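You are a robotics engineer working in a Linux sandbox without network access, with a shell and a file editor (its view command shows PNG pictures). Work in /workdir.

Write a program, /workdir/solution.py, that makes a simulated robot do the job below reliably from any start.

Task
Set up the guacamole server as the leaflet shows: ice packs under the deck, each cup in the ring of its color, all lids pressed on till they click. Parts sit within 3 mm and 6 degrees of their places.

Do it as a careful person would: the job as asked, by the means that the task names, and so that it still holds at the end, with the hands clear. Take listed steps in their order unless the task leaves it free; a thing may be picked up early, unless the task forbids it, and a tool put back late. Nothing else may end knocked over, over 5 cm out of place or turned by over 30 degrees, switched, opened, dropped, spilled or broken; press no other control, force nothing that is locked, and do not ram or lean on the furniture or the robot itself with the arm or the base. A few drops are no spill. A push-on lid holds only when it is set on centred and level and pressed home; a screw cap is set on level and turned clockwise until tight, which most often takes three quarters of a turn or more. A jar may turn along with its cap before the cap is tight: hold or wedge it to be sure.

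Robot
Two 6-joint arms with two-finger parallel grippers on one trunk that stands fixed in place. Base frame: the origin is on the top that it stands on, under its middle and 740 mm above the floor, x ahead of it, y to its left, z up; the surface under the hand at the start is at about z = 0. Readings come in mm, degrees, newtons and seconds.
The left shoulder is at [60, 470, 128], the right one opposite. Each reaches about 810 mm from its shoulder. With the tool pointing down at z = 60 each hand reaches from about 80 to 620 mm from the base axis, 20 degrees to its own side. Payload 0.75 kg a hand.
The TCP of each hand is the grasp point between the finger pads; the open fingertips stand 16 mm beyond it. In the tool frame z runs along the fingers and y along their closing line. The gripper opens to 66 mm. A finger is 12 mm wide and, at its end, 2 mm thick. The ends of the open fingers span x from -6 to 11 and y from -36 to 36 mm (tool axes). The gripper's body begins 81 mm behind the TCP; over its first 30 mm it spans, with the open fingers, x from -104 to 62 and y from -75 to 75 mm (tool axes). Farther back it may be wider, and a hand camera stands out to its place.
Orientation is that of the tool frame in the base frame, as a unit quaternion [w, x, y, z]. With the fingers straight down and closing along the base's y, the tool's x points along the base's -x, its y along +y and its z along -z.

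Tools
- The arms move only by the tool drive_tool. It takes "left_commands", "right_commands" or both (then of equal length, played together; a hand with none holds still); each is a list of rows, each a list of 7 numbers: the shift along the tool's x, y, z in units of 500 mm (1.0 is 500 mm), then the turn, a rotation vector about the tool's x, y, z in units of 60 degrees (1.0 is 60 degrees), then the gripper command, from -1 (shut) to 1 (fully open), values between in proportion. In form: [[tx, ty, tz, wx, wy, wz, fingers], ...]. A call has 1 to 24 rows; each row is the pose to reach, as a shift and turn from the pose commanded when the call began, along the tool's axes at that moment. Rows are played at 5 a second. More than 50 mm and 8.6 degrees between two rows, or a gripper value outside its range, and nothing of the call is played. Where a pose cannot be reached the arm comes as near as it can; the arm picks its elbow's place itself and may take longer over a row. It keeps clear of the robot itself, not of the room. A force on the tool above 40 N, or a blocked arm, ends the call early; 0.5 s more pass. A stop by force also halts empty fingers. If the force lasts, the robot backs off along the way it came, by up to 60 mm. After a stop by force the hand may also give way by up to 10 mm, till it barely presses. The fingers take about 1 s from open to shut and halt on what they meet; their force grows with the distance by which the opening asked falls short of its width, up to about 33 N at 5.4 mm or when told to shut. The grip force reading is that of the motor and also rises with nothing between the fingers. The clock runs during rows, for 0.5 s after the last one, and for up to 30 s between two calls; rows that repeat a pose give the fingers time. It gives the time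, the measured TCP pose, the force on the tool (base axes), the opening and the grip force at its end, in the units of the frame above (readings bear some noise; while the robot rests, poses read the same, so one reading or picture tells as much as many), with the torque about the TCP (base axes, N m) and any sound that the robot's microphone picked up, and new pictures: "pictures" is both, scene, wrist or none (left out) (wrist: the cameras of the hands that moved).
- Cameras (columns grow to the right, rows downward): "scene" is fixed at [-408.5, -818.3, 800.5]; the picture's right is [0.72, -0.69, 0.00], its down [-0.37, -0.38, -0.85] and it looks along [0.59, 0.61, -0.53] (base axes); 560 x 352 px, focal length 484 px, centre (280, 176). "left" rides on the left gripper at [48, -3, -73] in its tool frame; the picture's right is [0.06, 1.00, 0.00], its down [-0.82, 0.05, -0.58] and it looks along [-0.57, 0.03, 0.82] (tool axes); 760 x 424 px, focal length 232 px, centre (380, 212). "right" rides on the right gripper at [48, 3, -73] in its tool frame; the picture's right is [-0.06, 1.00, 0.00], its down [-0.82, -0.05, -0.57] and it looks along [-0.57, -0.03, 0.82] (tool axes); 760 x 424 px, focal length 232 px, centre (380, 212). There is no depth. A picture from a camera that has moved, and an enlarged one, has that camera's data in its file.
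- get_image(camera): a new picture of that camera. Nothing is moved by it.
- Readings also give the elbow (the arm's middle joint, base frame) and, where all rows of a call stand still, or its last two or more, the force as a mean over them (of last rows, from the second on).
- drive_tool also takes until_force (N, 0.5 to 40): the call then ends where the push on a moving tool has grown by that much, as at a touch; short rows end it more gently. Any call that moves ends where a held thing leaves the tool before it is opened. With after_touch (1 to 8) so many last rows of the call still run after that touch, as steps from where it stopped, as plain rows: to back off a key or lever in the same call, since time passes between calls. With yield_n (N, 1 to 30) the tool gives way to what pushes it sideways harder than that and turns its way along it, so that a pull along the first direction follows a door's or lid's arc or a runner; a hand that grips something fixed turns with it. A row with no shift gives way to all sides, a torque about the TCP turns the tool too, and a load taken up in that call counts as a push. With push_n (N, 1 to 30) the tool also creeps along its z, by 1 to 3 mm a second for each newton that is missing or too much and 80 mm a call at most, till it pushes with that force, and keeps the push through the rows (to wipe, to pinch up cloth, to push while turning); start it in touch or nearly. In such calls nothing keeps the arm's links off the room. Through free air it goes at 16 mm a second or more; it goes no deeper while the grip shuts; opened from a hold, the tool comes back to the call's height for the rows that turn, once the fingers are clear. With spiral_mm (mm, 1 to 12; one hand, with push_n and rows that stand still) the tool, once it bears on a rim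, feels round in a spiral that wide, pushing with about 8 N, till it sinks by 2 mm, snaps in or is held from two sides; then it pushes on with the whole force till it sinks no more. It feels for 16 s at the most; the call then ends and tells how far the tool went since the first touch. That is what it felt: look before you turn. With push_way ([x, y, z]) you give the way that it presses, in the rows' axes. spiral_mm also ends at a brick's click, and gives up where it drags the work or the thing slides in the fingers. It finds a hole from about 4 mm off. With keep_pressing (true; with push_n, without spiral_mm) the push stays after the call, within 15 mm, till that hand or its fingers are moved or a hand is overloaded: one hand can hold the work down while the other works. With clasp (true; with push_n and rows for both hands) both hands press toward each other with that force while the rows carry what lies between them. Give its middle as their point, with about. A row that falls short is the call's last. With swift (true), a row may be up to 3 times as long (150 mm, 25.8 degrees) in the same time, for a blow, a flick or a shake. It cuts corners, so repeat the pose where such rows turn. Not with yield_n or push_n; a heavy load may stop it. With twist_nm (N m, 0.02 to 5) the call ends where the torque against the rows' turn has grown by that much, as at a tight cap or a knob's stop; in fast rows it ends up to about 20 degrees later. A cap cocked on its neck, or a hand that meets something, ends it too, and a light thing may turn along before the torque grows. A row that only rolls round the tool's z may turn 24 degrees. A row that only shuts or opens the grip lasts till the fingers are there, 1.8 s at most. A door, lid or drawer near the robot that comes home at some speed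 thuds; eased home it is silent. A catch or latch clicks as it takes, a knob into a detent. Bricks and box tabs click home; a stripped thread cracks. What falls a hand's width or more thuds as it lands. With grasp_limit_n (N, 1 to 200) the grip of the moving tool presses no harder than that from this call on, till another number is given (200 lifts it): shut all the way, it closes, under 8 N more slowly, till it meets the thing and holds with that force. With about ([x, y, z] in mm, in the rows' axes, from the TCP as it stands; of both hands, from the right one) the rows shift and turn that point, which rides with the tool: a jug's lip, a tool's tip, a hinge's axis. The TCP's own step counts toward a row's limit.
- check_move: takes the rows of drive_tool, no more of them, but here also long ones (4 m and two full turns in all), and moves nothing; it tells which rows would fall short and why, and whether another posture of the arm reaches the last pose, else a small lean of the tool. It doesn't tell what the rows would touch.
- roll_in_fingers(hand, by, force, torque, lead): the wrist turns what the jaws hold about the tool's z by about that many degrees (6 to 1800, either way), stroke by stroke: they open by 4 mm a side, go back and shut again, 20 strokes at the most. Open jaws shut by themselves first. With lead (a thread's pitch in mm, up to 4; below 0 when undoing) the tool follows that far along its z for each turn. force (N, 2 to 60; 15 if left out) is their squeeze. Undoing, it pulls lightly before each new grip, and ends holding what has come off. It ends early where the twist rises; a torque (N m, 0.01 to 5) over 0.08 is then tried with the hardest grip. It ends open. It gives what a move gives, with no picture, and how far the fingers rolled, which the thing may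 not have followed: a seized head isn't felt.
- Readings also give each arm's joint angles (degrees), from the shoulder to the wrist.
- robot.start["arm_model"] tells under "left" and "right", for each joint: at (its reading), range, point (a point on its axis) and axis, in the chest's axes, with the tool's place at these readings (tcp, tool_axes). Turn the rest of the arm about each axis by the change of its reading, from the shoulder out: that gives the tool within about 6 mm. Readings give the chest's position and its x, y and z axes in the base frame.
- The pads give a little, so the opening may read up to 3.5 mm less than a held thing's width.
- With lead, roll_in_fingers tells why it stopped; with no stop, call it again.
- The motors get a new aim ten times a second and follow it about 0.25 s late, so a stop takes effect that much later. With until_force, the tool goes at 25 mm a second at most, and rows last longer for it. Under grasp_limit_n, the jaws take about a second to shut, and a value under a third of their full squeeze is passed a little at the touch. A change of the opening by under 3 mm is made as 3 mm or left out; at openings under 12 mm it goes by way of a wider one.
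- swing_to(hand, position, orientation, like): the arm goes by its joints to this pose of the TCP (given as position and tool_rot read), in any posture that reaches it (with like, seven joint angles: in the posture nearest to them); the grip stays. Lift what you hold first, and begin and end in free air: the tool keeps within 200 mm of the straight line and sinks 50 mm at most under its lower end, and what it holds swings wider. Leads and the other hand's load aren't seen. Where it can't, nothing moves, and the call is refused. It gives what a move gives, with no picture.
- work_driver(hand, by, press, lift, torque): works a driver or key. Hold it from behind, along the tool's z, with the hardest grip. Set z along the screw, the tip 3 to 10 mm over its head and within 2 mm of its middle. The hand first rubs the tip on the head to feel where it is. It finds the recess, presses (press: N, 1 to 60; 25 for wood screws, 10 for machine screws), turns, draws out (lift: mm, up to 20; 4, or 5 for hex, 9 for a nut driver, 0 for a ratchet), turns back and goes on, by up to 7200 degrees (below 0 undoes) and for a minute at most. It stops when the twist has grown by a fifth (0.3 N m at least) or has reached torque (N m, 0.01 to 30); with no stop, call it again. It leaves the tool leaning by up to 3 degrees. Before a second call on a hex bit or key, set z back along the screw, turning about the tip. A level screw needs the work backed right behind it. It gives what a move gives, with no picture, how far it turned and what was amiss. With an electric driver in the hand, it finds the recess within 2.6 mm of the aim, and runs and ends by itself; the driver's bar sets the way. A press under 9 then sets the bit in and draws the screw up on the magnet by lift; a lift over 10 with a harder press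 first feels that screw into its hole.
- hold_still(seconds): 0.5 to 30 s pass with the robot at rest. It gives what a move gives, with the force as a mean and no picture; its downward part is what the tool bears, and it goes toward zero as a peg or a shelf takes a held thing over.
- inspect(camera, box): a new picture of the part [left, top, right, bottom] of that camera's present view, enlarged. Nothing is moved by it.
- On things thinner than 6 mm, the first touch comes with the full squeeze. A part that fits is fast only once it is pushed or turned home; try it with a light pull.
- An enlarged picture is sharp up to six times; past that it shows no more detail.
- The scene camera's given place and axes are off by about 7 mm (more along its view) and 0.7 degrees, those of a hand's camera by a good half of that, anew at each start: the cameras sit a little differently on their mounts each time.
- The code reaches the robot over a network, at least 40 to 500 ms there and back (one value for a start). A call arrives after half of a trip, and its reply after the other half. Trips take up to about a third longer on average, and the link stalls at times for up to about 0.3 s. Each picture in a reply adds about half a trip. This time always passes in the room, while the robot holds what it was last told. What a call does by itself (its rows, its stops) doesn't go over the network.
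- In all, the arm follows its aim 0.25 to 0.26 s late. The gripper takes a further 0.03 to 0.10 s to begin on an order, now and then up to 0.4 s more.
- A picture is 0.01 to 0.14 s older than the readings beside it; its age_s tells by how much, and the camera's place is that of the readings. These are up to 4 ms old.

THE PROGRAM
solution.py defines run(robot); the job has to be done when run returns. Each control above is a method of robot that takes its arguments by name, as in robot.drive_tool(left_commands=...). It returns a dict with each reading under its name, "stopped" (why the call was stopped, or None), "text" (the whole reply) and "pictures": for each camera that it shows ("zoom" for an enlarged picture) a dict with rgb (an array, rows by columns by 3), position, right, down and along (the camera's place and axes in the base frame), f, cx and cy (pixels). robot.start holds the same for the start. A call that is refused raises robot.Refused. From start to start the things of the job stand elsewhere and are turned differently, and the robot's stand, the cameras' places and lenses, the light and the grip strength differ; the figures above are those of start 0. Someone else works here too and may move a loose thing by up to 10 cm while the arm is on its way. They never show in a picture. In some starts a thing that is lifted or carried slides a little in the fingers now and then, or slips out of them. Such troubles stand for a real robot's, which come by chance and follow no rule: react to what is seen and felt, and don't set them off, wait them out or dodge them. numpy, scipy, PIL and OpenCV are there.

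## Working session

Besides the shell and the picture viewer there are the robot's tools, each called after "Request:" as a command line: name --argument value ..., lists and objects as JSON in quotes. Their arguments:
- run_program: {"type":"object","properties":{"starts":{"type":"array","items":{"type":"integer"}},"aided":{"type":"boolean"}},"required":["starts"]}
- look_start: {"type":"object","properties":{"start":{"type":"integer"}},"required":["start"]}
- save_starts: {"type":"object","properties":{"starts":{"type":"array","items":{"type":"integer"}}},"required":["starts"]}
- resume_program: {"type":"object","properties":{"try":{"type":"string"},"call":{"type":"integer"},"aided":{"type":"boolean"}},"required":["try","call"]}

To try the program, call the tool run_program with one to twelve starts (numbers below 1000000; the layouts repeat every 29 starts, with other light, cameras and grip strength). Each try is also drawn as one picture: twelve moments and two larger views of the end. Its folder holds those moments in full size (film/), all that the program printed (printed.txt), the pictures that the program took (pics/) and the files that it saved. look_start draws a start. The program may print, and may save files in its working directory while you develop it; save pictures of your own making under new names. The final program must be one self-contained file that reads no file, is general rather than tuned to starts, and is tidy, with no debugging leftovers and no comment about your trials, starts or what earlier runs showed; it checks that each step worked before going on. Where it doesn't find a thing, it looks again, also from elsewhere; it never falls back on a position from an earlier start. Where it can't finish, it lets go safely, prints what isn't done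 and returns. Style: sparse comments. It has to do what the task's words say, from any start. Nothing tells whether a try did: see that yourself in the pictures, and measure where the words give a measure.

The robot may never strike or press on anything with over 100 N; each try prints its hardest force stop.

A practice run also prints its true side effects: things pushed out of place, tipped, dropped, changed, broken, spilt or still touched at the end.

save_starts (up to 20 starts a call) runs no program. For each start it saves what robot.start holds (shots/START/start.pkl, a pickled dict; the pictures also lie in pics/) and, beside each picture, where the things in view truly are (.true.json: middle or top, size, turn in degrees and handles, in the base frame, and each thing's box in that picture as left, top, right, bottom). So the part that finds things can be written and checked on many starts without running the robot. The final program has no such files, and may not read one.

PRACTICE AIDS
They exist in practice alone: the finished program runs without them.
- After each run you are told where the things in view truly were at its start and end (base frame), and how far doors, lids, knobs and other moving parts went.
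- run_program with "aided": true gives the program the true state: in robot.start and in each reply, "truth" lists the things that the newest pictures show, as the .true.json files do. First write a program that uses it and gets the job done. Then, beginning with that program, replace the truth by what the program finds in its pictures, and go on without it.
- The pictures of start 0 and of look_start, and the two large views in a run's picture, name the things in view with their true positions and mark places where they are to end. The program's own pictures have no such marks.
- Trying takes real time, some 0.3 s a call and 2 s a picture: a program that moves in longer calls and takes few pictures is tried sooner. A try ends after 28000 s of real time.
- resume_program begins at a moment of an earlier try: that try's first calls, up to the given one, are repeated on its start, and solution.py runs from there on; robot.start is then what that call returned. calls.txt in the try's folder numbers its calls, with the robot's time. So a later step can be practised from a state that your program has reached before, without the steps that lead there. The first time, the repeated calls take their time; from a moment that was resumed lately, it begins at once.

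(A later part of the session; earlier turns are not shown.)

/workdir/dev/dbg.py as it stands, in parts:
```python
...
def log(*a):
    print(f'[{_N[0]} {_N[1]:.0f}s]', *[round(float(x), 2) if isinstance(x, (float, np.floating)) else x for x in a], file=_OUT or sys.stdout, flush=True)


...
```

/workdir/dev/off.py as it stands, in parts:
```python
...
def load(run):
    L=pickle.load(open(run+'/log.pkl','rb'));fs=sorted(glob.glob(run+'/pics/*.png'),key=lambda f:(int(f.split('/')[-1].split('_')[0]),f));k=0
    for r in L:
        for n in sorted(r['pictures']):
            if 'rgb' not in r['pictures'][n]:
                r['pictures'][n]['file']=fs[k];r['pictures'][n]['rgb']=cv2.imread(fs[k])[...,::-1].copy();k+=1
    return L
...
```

```bash
cd /workdir && cat dev/p2_vision.py dev/p2b_spot.py
```

```text
# ---------------------------------------------------------------- pictures

FINGER_HULLS = [np.array([(8.5, 0, 16), (8.5, 2.5, 16), (-2, 0, 16), (-28, 7, -57), (19, 24, -33), (19, 6, -38)]),
                np.array([(25, 7, -44), (25, 25, -42), (25.5, 29, -47), (22, 30, -56), (15, 34, -69), (-28, 7, -57),
                          (-20, 7, -72)])]
# hue, its tolerance, least and greatest saturation
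HUES = {'red': (1, 9, .35, 1), 'brown': (18, 7, .22, 1), 'yellow': (44, 7, .42, 1), 'green': (100, 35, .22, 1),
        'blue': (212, 8, .35, 1), 'purple': (298, 38, .12, 1), 'cream': (48, 15, .05, .26)}


def camera_pose(picture):
    U, _, V = np.linalg.svd(np.column_stack([picture['right'], picture['down'], picture['along']]))
    return frame(picture['position'], U @ V)


def sample(image, pixels, how=cv2.INTER_LINEAR):
    return cv2.remap(image, np.clip(pixels, -9, 9999).astype(np.float32), None, how)


def blur(image, sigma):
    return cv2.GaussianBlur(image.astype(np.float32), (0, 0), sigma)


class Shot:
    """A picture of a hand camera, with the posture it was taken in."""

    def __init__(self, arm, picture):
        self.arm, self.q, self.width = arm, arm.q, arm.width
        self.f, self.centre = picture['f'], np.array([picture['cx'], picture['cy']]) - 0.5
        self.image = blur(np.asarray(picture['rgb']), 0.7)
        self.update()
        shades = self.image[self.free > 0][::5]
        light = np.median(shades[shades.min(1) >= np.percentile(shades.min(1), 60)], axis=0)
        arm.casts.append(light / light.mean())
        self.white = np.median(arm.casts[:9], axis=0) * light.mean()

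    def colours(self):
        hue, saturation, value = cv2.split(cv2.cvtColor((self.image / self.white).astype(np.float32), cv2.COLOR_RGB2HSV))
        masks = {name: (abs(wrap(hue - middle)) < spread) & (saturation > least) & (saturation <= most)
                 for name, (middle, spread, least, most) in HUES.items()}
        masks['cream'] &= value > 0.5
        masks.update(grey=(saturation < 0.06) & (value > 0.6), white=(saturation < 0.1) & (value > 0.8),
                     dark=(saturation < 0.2) & (value < 0.68))
        masks['edge'] = np.hypot(*np.gradient(np.log(blur(self.image.mean(2), 1.2) + 10))) > 0.013
        masks['plain'] = masks['grey'] & ~masks['edge']
        return masks

    def update(self):
        self.pose = self.arm.camera_at(self.q)
        fingers = np.zeros(self.image.shape[:2], np.uint8)
        for side, hull in itertools.product((-1, 1), FINGER_HULLS):
            corners = self.project((hull + [0, self.width / 2, 0]) * [1, side, 1], self.arm.mount)
            cv2.fillConvexPoly(fingers, cv2.convexHull(np.clip(corners, -9000, 9000).astype(np.int32)), 1)
        self.free = cv2.erode(1 - fingers, np.ones((7, 7)), borderValue=0)

    def project(self, points, pose=None):
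        pose = self.pose if pose is None else pose
        seen = (points - pose[:3, 3]) @ pose[:3, :3]
        return seen[..., :2] / np.maximum(seen[..., 2:], 1) * self.f + self.centre

    def shows(self, points):
        return sample(self.free, self.project(points)[None], cv2.INTER_NEAREST)[0] > 0

    def across(self, edges):
        """Pixels of the edge points, and unit steps across the edges toward their inside."""
        points, along, inward = edges[:, 0], edges[:, 1], edges[:, 2]
        pixels = self.project(points)
        normals = unit(self.project(points + 0.2 * along) - pixels)[:, ::-1] * [-1, 1]
        sides = ((self.project(points + 0.2 * inward) - pixels) * normals).sum(1)
        return pixels, normals * np.where(sides < 0, -1, 1)[:, None]

    def misses(self, edges, reach, least=8):
        """For each edge point: pixels to the edge in the picture (nan if none), and pixels per mm of shift."""
        pixels, normals = self.across(edges)
        steps = np.arange(-reach - 1.5, reach + 1.51, 0.5)
        lines = pixels[:, None] + steps[:, None] * normals[:, None]
        aside = (normals[:, ::-1] * [-1, 1])[:, None]
        shades = sum(sample(self.image, lines + k * aside, cv2.INTER_CUBIC) for k in (-1, 0, 1)) / 3
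        strength = norm(shades[:, 4:] - shades[:, :-4], axis=2)
        level = np.einsum('nkc,nc->nk', np.log(abs(shades) / self.white + 0.08), edges[:, 3])
        coloured = (edges[:, 3].any(1) & (edges[:, 3].sum(1) == 0))[:, None]
        fitting = (level[:, 4:] - level[:, :-4] >= 0.07 * coloured) & ((level[:, 4:] > 0.17) | ~coloured)
        fitting &= sample(self.free, lines[:, 2:-2], cv2.INTER_NEAREST) > 0
        inner = strength[:, 1:-1]
        peaks = (inner >= strength[:, :-2]) & (inner > strength[:, 2:]) & fitting[:, 1:-1]
        score = peaks * (inner > least) * np.sqrt(inner)
        score = score * np.exp(-0.5 * (steps[3:-3] / reach) ** 2)
        best = score.argmax(1)
        a, b, c = (strength[np.arange(len(best)), best + k] for k in range(3))
        miss = steps[best + 3] + 0.25 * (a - c) / np.minimum(a - 2 * b + c, -1e-6)
        rates = ((self.project(edges[:, :1] + 0.01 * np.eye(3)) - pixels[:, None]) * normals[:, None]).sum(2) * 100
        return np.where(score.max(1) > 0, miss, np.nan), rates


# ---------------------------------------------------------------- the parts and their outlines

SIZES = {'tub': (230, 166, 50), 'deck': (230, 166, 12), 'pack': (52, 130, 20), 'cup': (57, 57, 46), 'lid': (64, 64, 9)}
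RADII = {'tub': 140, 'deck': 142, 'pack': 70, 'cup': 29, 'lid': 32, 'ring': 33}
RINGS = {'purple': (72, 46), 'red': (-72, 46), 'green': (0, 46), 'white': (72, -33), 'yellow': (-72, -33)}
TINTS = {'purple': (0, -1, 1), 'red': (2, -1, -1), 'green': (-1, 2, -1), 'white': (0, 0, 0), 'yellow': (1, 1, -2)}
DARKER = (-1, -1, -1)
FINGER_EDGES = [((8.73, 2.78, 15.37), (16.97, 20.11, -24.99), (-1, 0, 0), 16),
                ((4.81, -0.06, 16.12), (-0.04, -0.12, 15.99), (0, 1, 0), 3),
                ((-2.34, 0.29, 12.46), (-24.68, 6.54, -48.61), (0, 1, 0), 16),
                ((24.87, 17.44, -42.7), (25.0, 23.42, -42.24), (-1, 0, -1), 5),
                ((16.45, 7.68, -55.16), (7.14, 7.52, -55.23), (0, 0, -1), 6),
                ((9.29, 7.4, -41.41), (7.11, 6.26, -30.06), (1, 1, 0), 6)]


def edge_points(points, along, inward, contrast):
    """For each point of an edge: place, direction, way to the inside, and how the colour changes that way."""
    return np.stack(np.broadcast_arrays(points, along, inward, contrast), axis=1)


def line(a, b, inward, count, contrast):
    return edge_points(np.linspace(a, b, count), unit(np.subtract(b, a)), inward, contrast)


def circle(centre, radius, count, contrast):
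    angles = np.linspace(0, 2 * np.pi, count, endpoint=False)
    out = np.column_stack([np.cos(angles), np.sin(angles), 0 * angles])
    return edge_points(centre + radius * out, np.cross(UP, out), -out, contrast)


def slant(edges, eye):
    """Above zero where the eye looks at an edge from over its inside."""
    rays = eye - edges[:, 0]
    return (rays * edges[:, 2]).sum(1) / rays[:, 2]


def box_outline(half, top, rounding, eye, contrast):
    sides = []
    for k, sign in itertools.product((0, 1), (-1, 1)):
        out, along = sign * np.eye(3)[k], (half[1 - k] - 10) * np.eye(3)[1 - k]
        if eye @ out < half[k]:
            axis = (half[k] - rounding) * out + (top - rounding) * UP
            normal = unit((eye - axis) @ UP * out - (eye - axis) @ out * UP)
            middle = axis + rounding * normal
            sides.append(line(middle - along, middle + along, -normal, 24, contrast))
    return np.vstack(sides)


def placed(T, edges):
    edges = edges.copy()
    edges[:, :3] = edges[:, :3] @ T[:3, :3].T
    edges[:, 0] += T[:3, 3]
    return edges


class Thing:
    """A part; the origin of its pose is the middle of its foot."""

    def __init__(self, kind, pose, colour=None):
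        self.kind, self.colour = kind, colour
        self.base, self.on_base = None, pose
        self.radius = RADII[kind]
        self.name = f'{colour} {kind}' if colour else kind

    @property
    def pose(self):
        return self.base.pose @ self.on_base if self.base else self.on_base

    @pose.setter
    def pose(self, T):
        self.on_base = inv(self.base.pose) @ T if self.base else T

    def ride_on(self, base):
        """From now on the part moves with that part or arm; with None it stands free."""
        self.base, self.pose = base, self.pose

    @property
    def place(self):
        return self.pose[:2, 3]

    def outline(self, eye):
        if self.kind == 'tub':
            return box_outline((115.1, 83.1), 49.8, 1, eye, (0, -1, -1))
        if self.kind == 'pack':
            return box_outline((26, 65), 20, 2.5, eye, (-1, 0, 1))
        if self.kind == 'deck':
            rings = [circle((*RINGS[colour], 12), 33, 32, np.add(TINTS[colour], 0.3)) for colour in RINGS]
            return np.vstack(rings + [box_outline((114.8, 82.8), 12, 0, eye, DARKER)])
        if self.kind == 'cup':
            tint = np.multiply(TINTS[self.colour], 3)
            lifted = self.pose[2, 3] > 10
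            arcs = [(45.8, 28.3, tint, 0, 9), (26.3, 28.3, tint, -0.28, 0)]
            if lifted:
                arcs.append((1, 19.8, tint, -9, -0.45))
            if lifted or norm(eye) < 200 or self.colour == 'white':
                arcs.append((46, 25.7, DARKER, -9, 0.7))
        else:  # a lid is clear but for its knob
            arcs = [(20.4, 8.05, (0, 0, 0), -9, 9), (9, 7, (0, 0, 0), -9, -0.35)]
        circles = [(circle((0, 0, z), radius, 48, contrast), low, high) for z, radius, contrast, low, high in arcs]
        return np.vstack([edges[(slant(edges, eye) > low) & (slant(edges, eye) < high)] for edges, low, high in circles])

    def hull(self, margin=0.):
        """Points round the part's foot and top."""
        *half, top = SIZES[self.kind] / np.array([2, 2, 1])
        ring = circle((0, 0, 0), 1, 32, DARKER)[:, 0]
        if self.kind in SYMMETRY:
            ring /= abs(ring).max(1, keepdims=True)
        ring[:, :2] *= np.add(half, margin)
        return apply(self.pose, np.vstack([ring, ring + top * UP]))

    def gap(self, points):
        """About how far the points are outside the part."""
        x, y, z = np.moveaxis(apply(inv(self.pose), points), -1, 0)
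        out = np.hypot(x, y)

        def block(half_x, half_y, top, middle=0):
            return np.max([abs(x) - half_x, abs(y - middle) - half_y, z - top], axis=0)

        if self.kind == 'tub':
            gap = np.maximum(block(115, 83, 50), -block(111, 79, 500))
        elif self.kind == 'deck':
            holes = np.max([25 - np.hypot(x - u, y - v) for u, v in RINGS.values()], axis=0)
            gap = np.minimum(np.max([block(115, 83, 12), holes, 8 - z], axis=0), block(6, 23, 35, -32))
        elif self.kind == 'pack':
            gap = block(26, 65, 20)
        elif self.kind == 'cup':
            gap = np.maximum(out - np.where(z > 26, 28.3, 22), z - 46)
        else:
            gap = np.minimum(np.maximum(out - 32, z - 9), np.maximum(out - 8, z - 21))
        return np.maximum(gap, -z)

    def edges_in(self, shot, others=()):
        eye = shot.pose[:3, 3]
        edges = placed(self.pose, self.outline(apply(inv(self.pose), eye)))
        edges = edges[shot.shows(edges[:, 0])]
        for other in others:
            if other is not self and norm(other.place - self.place) < other.radius + self.radius + 40:
                rays = edges[:, :1] + np.arange(3, 120, 2.5)[:, None] * unit(eye - edges[:, :1])
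                edges = edges[(other.gap(rays) > 0.8).all(1)]
        return edges


# ---------------------------------------------------------------- fitting

def equations(shot, edges, reach, about, least=8):
    """Weighted linear equations for the shift and turn that bring the edges onto the picture's."""
    if not len(edges):
        return np.zeros((0, 6)), np.zeros(0)
    miss, rates = shot.misses(edges, reach, least)
    found = ~np.isnan(miss)
    rows = np.hstack([rates, np.radians(np.cross(edges[:, 0] - about, rates))])[found]
    weights = 1 / np.sqrt(1 + (miss[found] * 4 / reach) ** 2) / 0.7
    return rows * weights[:, None], miss[found] * weights


def support(thing, shots, others=()):
    """The share of the part's outline that the pictures bear out."""
    outlines = [(shot, thing.edges_in(shot, others)) for shot in shots]
    hits = [hit for shot, edges in outlines if len(edges) for hit in abs(shot.misses(edges, 2)[0]) < 1]
    return sum(hits) / max(len(hits), 14)


def fit(thing, shots, spread, others=(), pivot=None, reaches=(9, 7, 5, 4, 3, 2, 2)):
    """Moves the part onto its edges in the pictures; spread tells how freely, in the pivot's axes."""
    pivot = thing.pose if pivot is None else pivot
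    on_pivot, axes, step = inv(pivot) @ thing.pose, np.kron(np.eye(2), pivot[:3, :3]), np.zeros(6)
    prior = axes @ np.diag(np.array(spread, float) ** -2) @ axes.T
    for reach in reaches:
        parts = [equations(shot, thing.edges_in(shot, others), reach, pivot[:3, 3] + step[:3]) for shot in shots]
        A, b = np.vstack([rows for rows, _ in parts]), np.concatenate([miss for _, miss in parts])
        step += np.linalg.solve(A.T @ A + prior, A.T @ b - prior @ step)
        thing.pose = nudged(pivot, step) @ on_pivot
    return support(thing, shots, others)


def fit_mount(shot):
    """Finds where the camera sits on the hand from the outline of the open fingers."""
    arm, half = shot.arm, np.array([0, shot.width / 2, 0])
    edges = np.vstack([line((a + half) * side, (b + half) * side, inward * side, count, DARKER)
                       for a, b, inward, count in FINGER_EDGES for side in np.array([[1, 1, 1], [1, -1, 1]])])
    shot.pose, shot.free = arm.mount, np.ones_like(shot.free)
    shifts = np.array(list(itertools.product(np.arange(-10.5, 11, 1.5), repeat=3)))
    pixels, normals = shot.project(edges[:, 0] + shifts[:, None]), shot.across(edges)[1]
    dark = blur(np.clip((85 - shot.image.max(2)) / 30, 0, 1), 3)
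    score = (sample(dark, pixels + 4 * normals) - sample(dark, pixels - 4 * normals)).sum(1)
    step = np.append(shifts[score.argmax()], [0, 0, 0])
    prior = np.diag(np.array([4, 4, 4, .3, .3, .3]) ** -2)
    for reach in (9, 6, 4, 3, 2, 2):
        A, b = equations(shot, placed(nudged(frame(), step), edges), reach, step[:3], 50)
        step += np.linalg.solve(A.T @ A + prior, A.T @ b - prior @ step)
    arm.mount = inv(nudged(frame(), step)) @ arm.mount
    shot.update()


ERROR_SPREAD = np.array([1, 1, 1, 3, 3, 3, 7, 7, 2, .4, .4, .3, .3])
SHOT_SPREAD = np.array([.2, .2, .2, .06, .06, .06])


def adjust(arms, shots, things, measure, loose=30.):
    """One least-squares step for the arms' errors and the places of things that stand on the table."""
    size = len(ERROR_SPREAD)
    prior = np.concatenate([np.tile(ERROR_SPREAD, len(arms)), np.full(3 * len(things), loose)]) ** -2
    H = np.diag(prior)
    g = -prior * np.concatenate([arm.errors for arm in arms] + [np.zeros(3 * len(things))])
    for shot in shots:
        arm, eye = shot.arm, shot.pose[:3, 3]
        blocks = [measure(shot, thing) for thing in things]
        A, b = np.vstack([rows for rows, _ in blocks]), np.concatenate([miss for _, miss in blocks])
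        J, first = np.zeros((len(b), len(g))), size * arms.index(arm)
        J[:, first:first + size] = -A @ np.array([offset(arm.camera_at(shot.q, arm.errors + e), shot.pose)
                                                  for e in 0.01 * np.eye(size)]).T * 100
        row = 0
        for k, (thing, (rows, _)) in enumerate(zip(things, blocks)):
            spin = rows[:, 5] + np.radians(np.cross(eye - thing.pose[:3, 3], rows[:, :3])[:, 2])
            first = size * len(arms) + 3 * k
            J[row:row + len(rows), first:first + 3] = np.column_stack([rows[:, :2], spin])
            row += len(rows)
        slack = J.T @ A @ inv(A.T @ A + np.diag(SHOT_SPREAD ** -2)) @ A.T
        H += (J.T - slack) @ J
        g += (J.T - slack) @ b
    step = np.linalg.solve(H, g)
    for arm, change in zip(arms, step[:size * len(arms)].reshape(-1, size)):
        arm.errors = arm.errors + change
    for thing, (x, y, yaw) in zip(things, step[size * len(arms):].reshape(-1, 3)):
        thing.pose = nudged(thing.pose, np.array([x, y, 0, 0, 0, yaw]))
    for shot in shots:
        shot.pose = shot.arm.camera_at(shot.q)


# ---------------------------------------------------------------- finding

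TABLE = np.array([[-70., -560.], [700., 660.]])
SYMMETRY = {'tub': 180, 'pack': 180, 'deck': 360}
PARTS = [('tub', None, 1), ('deck', None, 1), ('pack', None, 2), ('lid', None, 5)] + [('cup', c, 1) for c in RINGS]


def pattern(kind, colour):
    """Bands around a box: colour, whether it belongs there, height, middle, half size, from, to."""
    o = (0, 0)
    if kind == 'tub':
        return [('brown', 1, 50, o, (115, 83), -20, 0), ('brown', 0, 50, o, (115, 83), 2, 22)]
    if kind == 'pack':
        return [('blue', 1, 17, o, (26, 65), -30, 0), ('blue', 0, 17, o, (26, 65), 2, 14)]
    if kind == 'deck':
        return [(c, 1, 12, RINGS[c], o, 25.5, 32.5) for c in RINGS] + [('dark', 1, 12, (0, -30), (36, 50), -24, 0)]
    if kind == 'ring':
        return [(colour, 1, 12, o, o, 26, 32), (colour, 0, 12, o, o, 0, 21), ('dark', 1, 12, o, o, 34, 39)]
    if kind == 'lid':
        return [('cream', 1, 20, o, o, 0, 7), ('grey', 1, 20, o, o, 14, 28), ('edge', 1, 5, o, o, 30.5, 34),
                ('plain', 1, 5, o, o, 39, 46)]
    if colour == 'white':
        return [('cream', 1, 43, o, o, 0, 23), ('cream', 0, 43, o, o, 29, 40), ('grey', 1, 43, o, o, 34, 46)]
    return [(colour, 1, 45, o, o, 0, 20), (colour, 1, 45, o, o, 20, 28), (colour, 0, 45, o, o, 30, 42)]


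def ground(region, cell, z=0.):
    x, y = np.meshgrid(*(np.arange(low, high, cell) for low, high in np.transpose(region)))
    return np.dstack([x, y, np.full_like(x, z)])


def from_above(shots, colour, points):
    """How much of the colour the pictures show at these points; steep, near views count most."""
    total, weights = 0.25e-3, 1e-3
    for shot in shots:
        pixels, rays = shot.project(points), shot.pose[:3, 3] - points
        weight = sample(shot.free, pixels, cv2.INTER_NEAREST) * np.maximum(unit(rays)[..., 2] - 0.4, 0) ** 2
        total = total + weight * sample(shot.colours[colour].astype(np.float32), pixels)
        weights = weights + weight
    return (total / weights).astype(np.float32), np.float32(1e-3 / weights)


def spot(kind, colour, shots, region=TABLE, floor=0., least=0.5):
    """Places where the pictures show such a part, the likeliest first, as (score, part)."""
    cell = 2.5 if kind not in SYMMETRY else 4.
    span = np.ceil((RADII[kind] + 25) / cell) * cell
    region = region + np.array([[-span], [span]])
    bands, views = pattern(kind, colour), {}
    for name, _, z, *_ in bands:
        if (name, z) not in views:
            views[name, z] = from_above(shots, name, ground(region, cell, floor + z))
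    yaws = np.arange(0, SYMMETRY.get(kind, 1), 3 if len(shots) > 1 or kind == 'deck' else 5)
    scores = []
    for yaw in yaws:
        around, score = (ground([[-span] * 2, [span + 1] * 2], cell) @ turn(z=yaw))[..., :2], 1
        for name, wanted, z, middle, half, start, end in bands:
            beyond = abs(around - middle) - half
            distance = norm(np.maximum(beyond, 0), axis=2) + np.minimum(beyond.max(2), 0)
            kernel = np.float32((distance >= start) & (distance <= end))
            share, unseen = views[name, z]
            match = cv2.filter2D(share if wanted else 1 - share - 0.25 * unseen, -1, kernel / kernel.sum())
            score = score * np.maximum(match, 0.05)
        scores.append(score)
    best, score = np.argmax(scores, axis=0), np.max(scores, axis=0) ** (1.5 / len(bands))
    points, found = ground(region, cell, floor), []
    while score.max() > least and len(found) < 12:
        at = np.unravel_index(score.argmax(), score.shape)
        found.append((score[at], Thing(kind, flat(*points[at], yaws[best[at]]), colour)))
        score[norm(points - points[at], axis=2) < RADII[kind] + 20] = 0
    return found


def rough_calibration(arms, shots):
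    """Fits the arms' errors so that the pictures agree on where the small parts are."""
    sightings = []
    for kind, colour in [p[:2] for p in PARTS[2:]] + [('ring', c) for c in RINGS if c != 'white']:
        height = pattern(kind, colour)[0][2]
        for shot in shots:
            near = np.clip(shot.pose[:2, 3] + [[-380], [380]], *TABLE)
            for _, thing in spot(kind, colour, [shot], near, least=0.62):
                sightings.append((thing, shot, height, apply(inv(shot.pose), np.append(thing.place, height))))

    def measure(shot, mark):
        rows, misses = [np.zeros((0, 6))], [np.zeros(0)]
        for _, seen_in, height, ray in groups[mark]:
            if seen_in is shot:
                point = np.append(mark.place, height)
                miss = shot.project(ray, frame()) - shot.project(point)
                rates = (shot.project(point + 0.01 * np.eye(3)) - shot.project(point)).T * 100
                weight = 0.5 / np.sqrt(1 + (norm(miss) * 6 / gate) ** 2)
                rows.append(weight * np.hstack([rates, np.radians(np.cross(point - shot.pose[:3, 3], rates))]))
                misses.append(weight * miss)
        return np.vstack(rows), np.concatenate(misses)

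    for gate in (50, 40, 30, 20, 12):
        for thing, shot, height, ray in sightings:
            way = shot.pose[:3, :3] @ ray
            thing.pose = flat(*(shot.pose[:2, 3] + way[:2] * (height - shot.pose[2, 3]) / way[2]))
        close = np.array([[a.name == b.name and norm(a.place - b.place) < gate for a, *_ in sightings]
                          for b, *_ in sightings])
        groups = {}
        while len(close) and close.sum(1).max() > 1:
            members = np.flatnonzero(close[close.sum(1).argmax()])
            mark = Thing('ring', flat(*np.mean([sightings[k][0].place for k in members], axis=0)))
            groups[mark] = [sightings[k] for k in members]
            close[members], close[:, members] = False, False
        for _ in range(3 if groups else 0):
            adjust(arms, shots, list(groups), measure)
    log('sightings', len(sightings), [(g[0][0].name, len(g)) for g in groups.values()])  #D


def fine_calibration(arms, shots, things):
    for reach in (8, 8, 6, 6, 4, 4, 3, 2, 2):
        adjust(arms, shots, things,
               lambda shot, thing: equations(shot, thing.edges_in(shot, things), reach, shot.pose[:3, 3]))


class Clutter:
    """The room taken by all that is neither bare table nor a part of the job."""

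    def __init__(self, shots, things):
        points = ground(TABLE, 10, 8)
        blocked, views = np.zeros((2, *points.shape[:2]))
        for shot in shots:
            tint = norm(blur(np.log(shot.image / shot.white + 0.05), 2.5) @ (np.eye(3) - 1 / 3), axis=2)
            bare, usable = np.uint8(shot.colours['plain'] & (tint < 0.03)), cv2.erode(shot.free, np.ones((7, 7)))
            for thing in things:
                corners = np.clip(shot.project(thing.hull(9)), -3000, 3000)
                cv2.fillConvexPoly(usable, cv2.convexHull(np.int32(corners)), 0)
            bare = cv2.morphologyEx(bare | 1 - usable, cv2.MORPH_OPEN, np.ones((13, 13)))
            pixels = shot.project(points)
            seen = sample(usable, pixels, cv2.INTER_NEAREST) * unit(shot.pose[:3, 3] - points)[..., 2]
            views += seen
            blocked += seen * (1 - sample(bare, pixels, cv2.INTER_NEAREST))
        taken = ndimage.binary_opening(blocked > 0.62 * views, np.ones((2, 2)))
        wide = ndimage.binary_opening(ndimage.binary_closing(taken, np.ones((4, 1))), np.ones((16, 1)))
        leaflets = np.maximum.accumulate(wide & (points[..., 0] > 470), axis=1)
        for thing in things:
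            taken &= thing.gap(points) > 42  # its shadow
        taken = ndimage.binary_opening(taken, np.ones((2, 2)))
        heights = np.maximum(92 * (taken & ~leaflets), np.minimum(20 * np.cumsum(leaflets, axis=1), 270))
        heights[norm(points[..., :2], axis=2) < 48] = 400
        for shoulder in SHOULDERS.values():
            out = norm(points[..., :2] - shoulder[:2], axis=2)
            heights[out < 125] = np.where(out < 65, 200, 25 * taken)[out < 125]
        solid = np.arange(0, 400, 10)[:, None, None] < heights
        self.heights = heights  #D
        self.gaps = 10 * np.where(solid, 0.5 - ndimage.distance_transform_edt(solid),
                                  ndimage.distance_transform_edt(~solid) - 0.5)

    def gap(self, points):
        cells = (points - np.append(TABLE[0], 0)) / 10
        return ndimage.map_coordinates(self.gaps, cells.T[::-1], order=1, mode='nearest')
```

```bash
cd /workdir && cat dev/dbg.py dev/off.py dev/sum.py dev/ed.py build.sh; ls runs | tail -12; ls runs/020_start0
```

```text
# ---- development harness
import pickle, time, traceback, sys, copy
np.set_printoptions(precision=2, suppress=True, linewidth=220, legacy='1.25')
_OUT = None
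_N = [0, 0.]
_TRUTH = []


def log(*a):
    print(f'[{_N[0]} {_N[1]:.0f}s]', *[round(float(x), 2) if isinstance(x, (float, np.floating)) else x for x in a], file=_OUT or sys.stdout, flush=True)


def truth(name, p):
    c = [t for t in _TRUTH if name in t['name']]
    if not c:
        return None
    t = min(c, key=lambda t: norm(np.array(t['centre'][:2]) - p[:2]))
    return t['centre'], t['yaw'], t['tilt'], t['foot_top_z']


_G = [np.eye(4)]
_NAMES = {'ice tub': 'tub', 'ice pack': 'pack', 'cup deck': 'deck', 'cup lid': 'lid'}
_MID = dict(tub=25, pack=10, deck=17.5, lid=10.5, cup=23)


def _true(thing, tr=None):
    p = apply(_G[0] @ thing.pose, _MID[thing.kind] * UP)
    c = [t for t in tr or _TRUTH if _NAMES.get(t['name'], t['name']) == thing.name]
    if not c: return p, None
    return p, min(c, key=lambda t: norm(t['centre'] - p))


def note(tag, job=None, shots=None, thing=None, share=None, before=None, arm=None, T=None):
    if tag == 'survey':
        _JOB[:] = [job]
        tr = [t for c in job.robot.calls for t in c['truth'] or []]
        pr = [(p, t['centre']) for p, t in (_true(x, tr) for x in job.things) if t]
        if pr:
            A, B = np.array(pr)[:, 0, :2], np.array(pr)[:, 1, :2]; a, b = A - A.mean(0), B - B.mean(0)
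            R = turn(z=np.degrees(np.arctan2((a[:, 0] * b[:, 1] - a[:, 1] * b[:, 0]).sum(), (a * b).sum())))
            _G[0] = frame((*(B.mean(0) - R[:2, :2] @ A.mean(0)), 0), R); log('survey err', norm(a @ R[:2, :2].T - b, axis=1).round(1))
        log('survey', [(t.name, t.place.round().tolist(), round(support(t, shots, job.things), 2)) for t in job.things])
        for a in job.arms: log(a.errors)
        pickle.dump(([(a.errors, a.mount) for a in job.arms], [(t.kind, t.pose, t.colour) for t in job.things], job.clutter.heights, _G[0]), open('cal.pkl', 'wb'))
    elif share is not None:
        p, t = _true(thing); d = offset(thing.pose, before)
        if tag == 'in hand': d = d @ np.kron(np.eye(2), thing.base.pose[:3, :3])
        log(' ', tag, thing.name, round(share, 2), d.round(1), *(('err', (p - t['centre']).round(1), 'tilt', t['tilt'], round(tilt_of(thing.pose), 1)) if t else ()))
        _FITS.append(dict(i=_N[0], tag=tag, share=share, k=job.things.index(thing) if thing in job.things else -1, before=before, things=[(t.kind, t.pose, t.colour) for t in job.things]))
    else:
        log(' ', tag, thing.name, offset(arm.pose, T).round(1), 'F', arm.force)


_FITS = []


_JOB = []
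_SEEN = {}


def _watch(r, tr):
    if not _JOB or not tr: return
    job = _JOB[0]
    for thing in job.things:
        if thing.base in job.arms:
            a = copy.copy(thing.base); a.read(r)
            p = apply(_G[0] @ a.pose @ thing.on_base, _MID[thing.kind] * UP)
            c = [t for t in tr if _NAMES.get(t['name'], t['name']) == thing.name]
            if not c: continue
            t = min(c, key=lambda t: norm(t['centre'] - p))
            now = apply(inv(_G[0] @ a.pose), t['centre'])
            if thing not in _SEEN or norm(now - _SEEN[thing]) > 3.8:
                log('   TRUE in hand' if thing not in _SEEN else '   TRUE SLIDE', thing.name, now.round(1), 'tilt', t['tilt'], t['centre'], 'w', a.width); _SEEN[thing] = now
        else:
            _SEEN.pop(thing, None)


class _Spy:
    def __init__(s, robot):
        s._r = robot; s.Refused = robot.Refused; s.calls = []
        s.start = s._keep('start', {}, robot.start)

    def _keep(s, name, k, r):
        r = dict(r); t = r.pop('truth', None)
        if t: _TRUTH[:] = t
        c = dict(r); c['truth'] = t; c['call'] = (name, k)
        c['pictures'] = {n: {a: b for a, b in p.items() if a != 'rgb'} for n, p in r.get('pictures', {}).items()}
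        s.calls.append(c); _N[0] = len(s.calls) - 1; _N[1] = r.get('time_s', _N[1])
        _watch(r, t)
        for line in r['text'].split('\n'):
            if not line.startswith(('left', 'right', 'chest', 'time_s', 'stopped', 'taken', 'stops so far')) and 'times;' not in line: log('  TEXT', line)
        return r

    def __getattr__(s, name):
        return lambda **k: s._keep(name, k, getattr(s._r, name)(**k))


def _wrap(f):
    def run(robot):
        global _OUT
        _OUT = open('log.txt', 'w'); spy = _Spy(robot)
        try:
            f(spy)
        except Exception:
            log(traceback.format_exc()); print('EXC', traceback.format_exc()[-300:])
        log('cpu', time.process_time())
        pickle.dump(_FITS, open('fits.pkl', 'wb'))
        pickle.dump(spy.calls, open('log.pkl', 'wb'))
    return run


run = _wrap(run)
# offline helpers: exec(open('dev/off.py').read())
import os;os.environ['OPENBLAS_NUM_THREADS']='1'
import pickle,glob,json,sys,time
for _f in ['p1_base','p2_vision','p2b_spot','p3_arm','p4_task']:
    if os.path.exists(f'/workdir/dev/{_f}.py'): exec(compile(open(f'/workdir/dev/{_f}.py').read(),_f,'exec'))
np.set_printoptions(precision=2,suppress=True,linewidth=220,legacy='1.25')
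def log(*a): print(*a)
def note(*a,**k): pass
def load(run):
    L=pickle.load(open(run+'/log.pkl','rb'));fs=sorted(glob.glob(run+'/pics/*.png'),key=lambda f:(int(f.split('/')[-1].split('_')[0]),f));k=0
    for r in L:
        for n in sorted(r['pictures']):
            if 'rgb' not in r['pictures'][n]:
                r['pictures'][n]['file']=fs[k];r['pictures'][n]['rgb']=cv2.imread(fs[k])[...,::-1].copy();k+=1
    return L
class FakeRobot:
    def __init__(s,L): s.start=L[0]
def true_things(tr):
    out=[]
    for t in tr:
        n=t['name'];kind={'ice tub':'tub','ice pack':'pack','cup deck':'deck','cup lid':'lid'}.get(n,'cup' if n.endswith(' cup') else None)
        if kind: out.append(Thing(kind,flat(*t['centre'][:2],t['foot_top_z'][0],t['yaw']),n.split()[0] if kind=='cup' else None))
    return out
def all_truth(L):
    out=[]
    for r in L:
        for t in r.get('truth') or []:
            if not any(o['name']==t['name'] and norm(np.subtract(o['centre'],t['centre']))<20 for o in out): out.append(t)
    return out
def shots_of(L,mount=True):
    arms={h:Arm(FakeRobot(L),h) for h in('left','right')};shots=[]
    for i,r in enumerate(L):
        for h,a in arms.items():
            if h+'_position' in r: a.read(r)
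            p=r['pictures'].get(h)
            if 'zoom' in r['pictures'] and r.get('call',(0,{}))[1].get('camera')==h: p=r['pictures']['zoom']
            if p is not None:
                s=Shot(a,p);s.i=i;s.rgb=p['rgb'];shots.append(s)
                if i==0 and mount: fit_mount(s)
    return list(arms.values()),shots
def drawn(shot,things,sc=1,reach=2,box=None):
    im=cv2.resize(shot.rgb[...,::-1],None,fx=sc,fy=sc,interpolation=cv2.INTER_CUBIC).copy()
    for t in things:
        e=t if isinstance(t,np.ndarray) else t.edges_in(shot)
        if not len(e): continue
        m,_=shot.misses(e,reach)
        for p,o in zip(shot.project(e[:,0]),m): cv2.circle(im,tuple(((p+.5)*sc).astype(int)),1,(0,255,0) if abs(o)<.7 else (0,255,255) if abs(o)<9 else (0,0,255),-1)
    return im if box is None else im[int(box[1]*sc):int(box[3]*sc),int(box[0]*sc):int(box[2]*sc)]
def montage(ims,cols,f='tmp/a.png'):
    h=max(i.shape[0] for i in ims);w=max(i.shape[1] for i in ims);W=np.zeros((h*((len(ims)+cols-1)//cols),w*cols,3),np.uint8)
    for k,i in enumerate(ims): W[k//cols*h:k//cols*h+i.shape[0],k%cols*w:k%cols*w+i.shape[1]]=i if i.ndim==3 else i[...,None]
    cv2.imwrite(f,W)
def with_cal(run,st):
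    L=load(run);arms,shots=shots_of(L,False);c=pickle.load(open(f'tmp/cal{st}.pkl','rb'))
    for a,(e,m) in zip(arms,c[0]): a.errors,a.mount=e,m
    for s in shots:
        s.update();r=L[s.i]['pictures'];s.name=(r.get('zoom') or r[s.arm.hand])['file'].split('/')[-1][:-4]
    return L,arms,{s.name:s for s in shots},[Thing(*t) for t in c[1]]
def ray(s,u): return unit(s.pose[:3,:3]@np.append((np.array(u)-s.centre)/s.f,1))
def at_z(s,u,z): d=ray(s,u);return s.pose[:3,3]+d*(z-s.pose[2,3])/d[2]

def cases(run,tags=None,kinds=None):
    """every logged fit of a run: (record, shot, thing, things, truth of thing, G)"""
    L=pickle.load(open(run+'/log.pkl','rb'));fs=sorted(glob.glob(run+'/pics/*.png'),key=lambda f:(int(f.split('/')[-1].split('_')[0]),f));k=0
    for r in L:
        for n in sorted(r['pictures']): r['pictures'][n]['file']=fs[k];k+=1
    cal=pickle.load(open(run+'/cal.pkl','rb'));G=cal[3]
    arms={h:Arm(FakeRobot(L),h) for h in('left','right')}
    for a,(e,m) in zip(arms.values(),cal[0]): a.errors,a.mount=e,m
    def shot(i):
        r=L[i];h=[h for h in arms if h in r['pictures']][0];a=arms[h];a.read(r if h+'_position' in r else L[i-1]);p=dict(r['pictures'][h]);p['rgb']=cv2.imread(p['file'])[...,::-1].copy()
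        s=Shot(a,p);s.i=i;s.rgb=p['rgb'];s.tool=a.pose;return s
    for i in [i for i,r in enumerate(L) if r['pictures'] and i][:16]: shot(i)
    for f in pickle.load(open(run+'/fits.pkl','rb')):
        things=[Thing(*t) for t in f['things']];th=things[f['k']]
        if f['k']<0 or tags and f['tag'] not in tags or kinds and th.kind not in kinds: continue
        i=max(j for j in range(f['i']+1) if L[j]['pictures'])
        p=apply(G@th.pose,MID[th.kind]*UP);c=[t for t in L[i]['truth'] or [] if NAMES.get(t['name'],t['name'])==th.name]
        t=dict(min(c,key=lambda t:norm(t['centre']-p))) if c else None
        if t: t['mid']=apply(inv(G),t['centre'])
        f['run']=run[5:8]+run[14:];f['L']=L;f['G']=G;f['shot']=shot
        yield f,shot(i),th,things,t
NAMES={'ice tub':'tub','ice pack':'pack','cup deck':'deck','cup lid':'lid'};MID=dict(tub=25,pack=10,deck=17.5,lid=10.5,cup=23)
def crop(s,th,others=(),size=380,text='',pad=15,dots=True):
    px=s.project(th.hull());lo=np.maximum(px.min(0)-pad,0);hi=np.minimum(px.max(0)+pad,s.rgb.shape[1::-1]);sc=size/max(hi-lo)
    im=drawn(s,[th.edges_in(s,others)] if dots else [],sc,box=(*lo,*hi)).copy();cv2.putText(im,text,(2,12),0,.42,(255,0,255),1);return im
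def survey_shots(run,n=18):
    f=next(cases(run))[0];L=f['L'];return [f['shot'](i) for i in [i for i,r in enumerate(L) if r['pictures'] and i][:n-2]],[Thing(*t) for t in pickle.load(open(run+'/cal.pkl','rb'))[1]]
import sys,re,glob,pickle,numpy as np
RINGS = {'purple': (72, 46), 'red': (-72, 46), 'green': (0, 46), 'white': (72, -33), 'yellow': (-72, -33)}
def rel(a,b):
    y=np.radians(b['yaw']);d=np.subtract(a['centre'],b['centre']);return np.array([d[0]*np.cos(y)+d[1]*np.sin(y),-d[0]*np.sin(y)+d[1]*np.cos(y),d[2]])
def nums(s): return np.array([float(x) for x in re.findall(r'-?\d+\.?\d*',s)])
for run in sorted(glob.glob(f'/workdir/runs/{sys.argv[1]}*'),key=lambda r:(r[:17],int(r.split('start')[1]))):
    lines=open(run+'/log.txt').read().splitlines();L=pickle.load(open(run+'/log.pkl','rb'))
    packs={}
    for r in L:
        tr=r['truth'] or [];tub=[t for t in tr if t['name']=='ice tub']
        for t in tr:
            if tub and t['name']=='ice pack':
                d=rel(t,tub[0])
                if abs(d[0])<100 and abs(d[1])<50: packs[d[0]>0]=(round(abs(d[0])-55),round(d[1]),round(d[2]+9),t['tilt'])
    downs=[l.split()[3] if 'cup' not in l else 'cup' for l in lines if ' down ' in l]
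    print('==',run[14:],open(run+'/printed.txt').read().strip()[:150],'| packs',list(packs.values()),'snaps',sum('snap' in l for l in lines),'downs',[downs.count(k) for k in('pack','deck','cup','lid')],'relays',sum('] plan' in l and not l.endswith('False') for l in lines),'maxF',round(max(np.linalg.norm(r[h+'_ft_force']) for r in L for h in('left','right') if h+'_ft_force' in r)),lines[-1])
    known=[]
    for i,r in enumerate(L):
        tr=r['truth'] or []
        for t in tr:
            c=[k for k in known if k['name']==t['name']];d=lambda a,b:np.linalg.norm(np.subtract(a['centre'],b['centre']))
            k=min(c,key=lambda k:d(k,t),default=None)
            if k is not None and d(k,t)>8:
                c=[k for k in c if all(d(k,u)>8 for u in tr if u['name']==t['name'])] if len(c)>={'cup lid':5,'ice pack':2,'tall glass':3,'pit collar':3}.get(t['name'],1) else []
                k=max(c,key=lambda k:(k['i'],-d(k,t)),default=None)
                held=any(x[h+'_grasp_force']>8 for x in L[max(i-1,0):i+1] for h in('left','right') if h+'_grasp_force' in x)
                if k is not None and (not held or min(np.linalg.norm(np.subtract(r[h+'_position'],t['centre'])) for h in('left','right'))>70) and ('cup' in t['name'] or 'ice' in t['name']): print('  MOVED',i,round(r['time_s']),t['name'],k['i'],k['centre'],'->',t['centre'],t['tilt'])
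            if k is None: known.append(dict(t,i=i))
            else: k.update(t,i=i)
    if len(sys.argv)>2 and sys.argv[2]=='q': continue
    for l in lines:
        show=re.search('TROUBLE|SLIDE|locate2|stopped|Error|File|refused|ODD',l) or 'TEXT' in l and 'snap' not in l
        m=re.search(r'err \[([^\]]*)\]',l)
        if m and abs(nums(m[1])).max()>(3 if 'survey' in l else 2.6) and 'sits lid' not in l: show=True
        if show: print(re.sub(' +',' ',l)[:170])
def sub(f,a,b):
    f='/workdir/dev/'+{'1':'p1_base','2':'p2_vision','s':'p2b_spot','3':'p3_arm','4':'p4_task','d':'dbg'}[f]+'.py'
    s=open(f).read(); assert s.count(a)==1,(f,a,s.count(a)); open(f,'w').write(s.replace(a,b))
def swap(f,a,z,b):
    f='/workdir/dev/'+{'1':'p1_base','2':'p2_vision','s':'p2b_spot','3':'p3_arm','4':'p4_task','d':'dbg'}[f]+'.py'
    s=open(f).read(); assert s.count(a)==1,(f,a,s.count(a)); i=s.index(a); j=s.index(z,i+1) if z else len(s); open(f,'w').write(s[:i]+b+s[j:])
#!/bin/bash
cd /workdir
if [ "$1" = final ]; then cat dev/p1_base.py dev/p3_arm.py dev/p2_vision.py dev/p2b_spot.py dev/p4_task.py | grep -v '#D$' > solution.py
else cat dev/p1_base.py dev/p3_arm.py dev/p2_vision.py dev/p2b_spot.py dev/p4_task.py dev/dbg.py > solution.py; fi
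python -c "import ast;ast.parse(open('solution.py').read())" && wc -l solution.py
017_start1
018_start1
019_start1
020_start0
020_start2
020_start3
020_start4
021_start12
021_start15
021_start22
021_start5
021_start8
cal.pkl
calls.txt
film
film.png
fits.pkl
log.pkl
log.txt
pics
printed.txt
solution.py
```

```bash
cd /workdir && python - <<'E'
import pickle,numpy as np
L=pickle.load(open('runs/020_start0/log.pkl','rb'))
for i in range(262,276):
    r=L[i];n,k=r['call']
    h=[x for x in k if x.endswith('commands')]
    print(i,round(r['time_s']),n,h,len(k[h[0]]) if h else '',r['left_position'],r['right_position'],r['left_gripper_width'],r['right_gripper_width'],r['left_ft_force'],r['right_ft_force'],[l for l in r['text'].splitlines() if 'heard' in l])
    for t in r['truth'] or []:
        if t['name'].endswith(' cup'): print('     ',t['name'],t['centre'],t['tilt'],end=';')
    print()
E
grep -n '^\[2[5-7][0-9] ' runs/020_start0/log.txt | cut -c1-190 | sed 's/  */ /g'
```

```text
262 540 drive_tool ['left_commands'] 1 [236.0, -62.2, 61.0] [280.1, -470.5, 257.7] 14.2 65.8 [0.5, -0.1, -5.6] [-0.9, -0.6, -1.1] []
      green cup [221.0, 59.0, 51.0] 0;      red cup [292.0, 71.0, 51.0] 0;      purple cup [149.0, 47.0, 51.0] 0;      yellow cup [279.0, 149.0, 51.0] 0;      white cup [136.0, 125.0, 51.0] 0;
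263 545 drive_tool ['left_commands'] 19 [259.4, 50.4, 152.8] [280.1, -470.5, 257.7] 14.2 65.8 [6.1, -14.3, 1.4] [-1.2, 0.0, -0.5] []
      green cup [221.0, 59.0, 51.0] 0;      red cup [292.0, 71.0, 51.0] 0;      purple cup [149.0, 47.0, 51.0] 0;      yellow cup [279.0, 149.0, 51.0] 0;      white cup [136.0, 125.0, 51.0] 0;
264 548 drive_tool ['left_commands'] 14 [278.1, 144.9, 132.8] [280.2, -470.5, 257.7] 14.2 65.8 [0.9, -1.4, 4.7] [-0.5, -0.9, 0.3] []
      green cup [221.0, 59.0, 51.0] 0;      red cup [292.0, 71.0, 51.0] 0;      purple cup [149.0, 47.0, 51.0] 0;      yellow cup [279.0, 149.0, 51.0] 0;      white cup [136.0, 125.0, 51.0] 0;
265 550 drive_tool ['left_commands'] 1 [278.7, 145.3, 132.0] [280.2, -470.6, 257.7] 14.2 65.8 [-0.3, -2.0, 3.7] [-1.6, 0.1, -0.3] []
      green cup [221.0, 59.0, 51.0] 0;      red cup [292.0, 71.0, 51.0] 0;      purple cup [149.0, 47.0, 51.0] 0;      yellow cup [279.0, 149.0, 51.0] 0;      white cup [136.0, 125.0, 51.0] 0;
266 552 drive_tool ['left_commands'] 6 [278.9, 145.1, 118.5] [280.2, -470.6, 257.7] 14.2 65.8 [0.7, -2.0, 4.6] [-0.1, -0.1, -0.6] []
      green cup [221.0, 59.0, 51.0] 0;      red cup [292.0, 71.0, 51.0] 0;      purple cup [149.0, 47.0, 51.0] 0;      yellow cup [279.0, 149.0, 51.0] 0;      white cup [136.0, 125.0, 51.0] 0;
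267 553 drive_tool ['left_commands'] 2 [280.1, 146.3, 111.7] [280.2, -470.6, 257.7] 14.2 65.8 [1.8, -1.2, 4.3] [-0.9, -0.1, -0.6] []
      green cup [221.0, 59.0, 51.0] 0;      red cup [292.0, 71.0, 51.0] 0;      purple cup [149.0, 47.0, 51.0] 0;      yellow cup [279.0, 149.0, 51.0] 0;      white cup [136.0, 125.0, 51.0] 0;
268 554 drive_tool ['left_commands'] 2 [279.2, 145.9, 105.6] [280.2, -470.6, 257.7] 14.2 65.8 [1.6, -1.2, 3.5] [-0.6, -0.3, -0.2] []
      green cup [221.0, 59.0, 51.0] 0;      red cup [292.0, 71.0, 51.0] 0;      purple cup [149.0, 47.0, 51.0] 0;      yellow cup [279.0, 149.0, 51.0] 0;      white cup [136.0, 125.0, 51.0] 0;
269 556 drive_tool ['left_commands'] 6 [277.4, 143.9, 95.3] [280.2, -470.6, 257.7] 14.2 65.8 [-1.6, -0.4, 5.9] [-0.5, 0.9, -0.1] []
      green cup [221.0, 59.0, 65.0] 24;      red cup [290.0, 70.0, 51.0] 0;      purple cup [156.0, 45.0, 70.0] 39;      yellow cup [277.0, 147.0, 51.0] 0;      white cup [135.0, 121.0, 52.0] 1;
270 558 drive_tool ['left_commands'] 3 [276.9, 144.1, 93.4] [280.2, -470.6, 257.7] 14.2 65.8 [-1.9, -0.7, 10.8] [-0.8, 0.2, -1.1] []
      green cup [219.0, 56.0, 51.0] 1;      red cup [291.0, 70.0, 61.0] 11;      purple cup [149.0, 45.0, 51.0] 0;      yellow cup [276.0, 148.0, 51.0] 0;      white cup [135.0, 123.0, 51.0] 0;
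271 559 drive_tool ['left_commands'] 3 [277.2, 144.8, 92.9] [280.2, -470.6, 257.7] 14.5 65.8 [-1.1, -0.4, 19.4] [-0.8, -0.1, -0.4] ['heard: snap']
      green cup [219.0, 59.0, 68.0] 42;      red cup [291.0, 72.0, 51.0] 0;      purple cup [149.0, 45.0, 51.0] 0;      yellow cup [277.0, 149.0, 51.0] 0;      white cup [135.0, 123.0, 51.0] 0;
272 560 drive_tool ['left_commands'] 2 [277.2, 144.8, 93.0] [280.2, -470.6, 257.7] 14.5 65.8 [0.8, -1.4, 12.9] [-1.0, 0.1, 0.4] []
      green cup [219.0, 59.0, 68.0] 42;      red cup [291.0, 72.0, 51.0] 0;      purple cup [149.0, 45.0, 51.0] 0;      yellow cup [277.0, 149.0, 51.0] 0;      white cup [135.0, 123.0, 51.0] 0;
273 561 drive_tool ['left_commands'] 1 [277.3, 144.8, 93.0] [280.2, -470.6, 257.7] 14.5 65.8 [-2.1, 3.2, 4.8] [0.1, -0.6, 0.6] []
      green cup [219.0, 59.0, 68.0] 42;      red cup [291.0, 72.0, 51.0] 0;      purple cup [149.0, 45.0, 51.0] 0;      yellow cup [277.0, 149.0, 51.0] 0;      white cup [135.0, 123.0, 51.0] 0;
274 564 drive_tool ['left_commands'] 4 [276.7, 144.3, 93.2] [280.2, -470.6, 257.7] 24.2 65.8 [-1.6, 1.7, -0.1] [-0.7, 0.7, -0.9] []
      green cup [220.0, 59.0, 68.0] 42;      red cup [291.0, 72.0, 51.0] 0;      purple cup [149.0, 45.0, 51.0] 0;      yellow cup [277.0, 150.0, 51.0] 0;      white cup [135.0, 123.0, 51.0] 0;
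275 566 drive_tool ['left_commands'] 5 [277.6, 145.8, 114.7] [280.2, -470.7, 257.7] 24.2 65.8 [1.6, -2.2, -4.4] [-0.8, -0.6, 0.2] []
      green cup [220.0, 59.0, 68.0] 42;      red cup [291.0, 72.0, 51.0] 0;      purple cup [149.0, 45.0, 51.0] 0;      yellow cup [277.0, 150.0, 51.0] 0;      white cup [135.0, 123.0, 51.0] 0;
201:[253 526s] locate lid 0.71 [-0.3 0.4 0.1 -0. -0. -0. ] err [-0.6 0.8 -0.4] tilt 0 0.0
202:[255 529s] miss 28.7 [-0.9 0.18 -0.52 0.15 0.29 0.27] [ 1.2 -3.9 3.4]
203:[256 531s] miss 16.7 [-0.21 0.43 -0.94 -0.12 -0.09 -0.23] [ 0.5 -3.1 3.4]
204:[257 533s] miss 4 [ 0.32 -0.06 -0.14 -0.02 -0.14 0.29] [ 1.2 -2.3 3.5]
205:[258 534s] miss 0 [ 0.16 0.15 -0.13 0.05 -0.29 -0.11] [ 2.1 -2.7 3.8]
206:[259 536s] gripped lid 14.2 [ 0. 0.06 0.04 0.08 -0.01 0.48]
207:[260 538s] TRUE in hand lid [ 3.1 0.2 16.3] tilt 1 [240.0, -61.0, 25.0] w 14.2
208:[262 540s] in hand lid 0.73 [ 0.5 0. 0. 0. -0. 0. ] err [-0.7 -0.1 0.5] tilt 1 0.7
209:[262 540s] route left 3.88 [278.51 149.27 132.46] [257.94 44.99 155. ]
210:[265 550s] in hand lid 0.69 [-0.1 0.2 0.5 -0. 0.1 0. ] err [-0.3 0.9 -0.3] tilt 1 1.2
211:[265 550s] base deck 1.0 [ 0.1 1. 0.2 0. -0. -0. ] err [-0.8 0.7 -1. ] tilt 0 0.1
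212:[266 552s] miss 25 [ 0.13 1.05 -0.93 0.34 -0.04 -0.14] [ 0.7 -2. 4.6]
213:[267 553s] miss 18 [-1.2 -0.34 -1.15 -0.03 0.26 0.11] [ 1.8 -1.2 4.3]
214:[268 554s] miss 12 [-0.24 0.16 -1.04 0.18 0.16 0.02] [ 1.6 -1.2 3.5]
215:[270 558s] down lid [-2.2 -1.9 0.9 -0.4 0.1 -0.5] F [-1.9 -0.7 10.8]
216:[271 559s] TEXT heard: snap
217:[271 559s] press 12 lid [-1.8 -1.2 0.4 -0.1 0. -0.5] F [-1.1 -0.4 19.4]
218:[275 566s] route left 3.75 [277.26 151.75 198.31] [277.95 150.98 158.01]
219:[277 568s] locate deck 0.97 [-1.1 -0. 0.2 -0. -0. 0.3] err [ 0.1 0.6 -0.8] tilt 0 0.1
220:[277 568s] sits lid 0.51 [-1.8 0.1 0.6 1.5 -0.7 0. ] err [-0.1 0.4 0.4] tilt 0 0.6
221:[277 568s] SITS lid 0.51 [-0.36 -0.28 0.37 1.5 -0.65 -0.33]
222:[277 568s] plan lid [463.23 7.04] direct 9.13 best 9.13 left 10.0 False
223:[277 568s] route left 2.62 [463.04 7.22 80.15] [370.15 79.49 139.23]
224:[279 572s] locate lid 0.92 [-0.7 0.2 0.1 0. 0. 0. ] err [-0.3 0.7 -0.4] tilt 0 0.0
```

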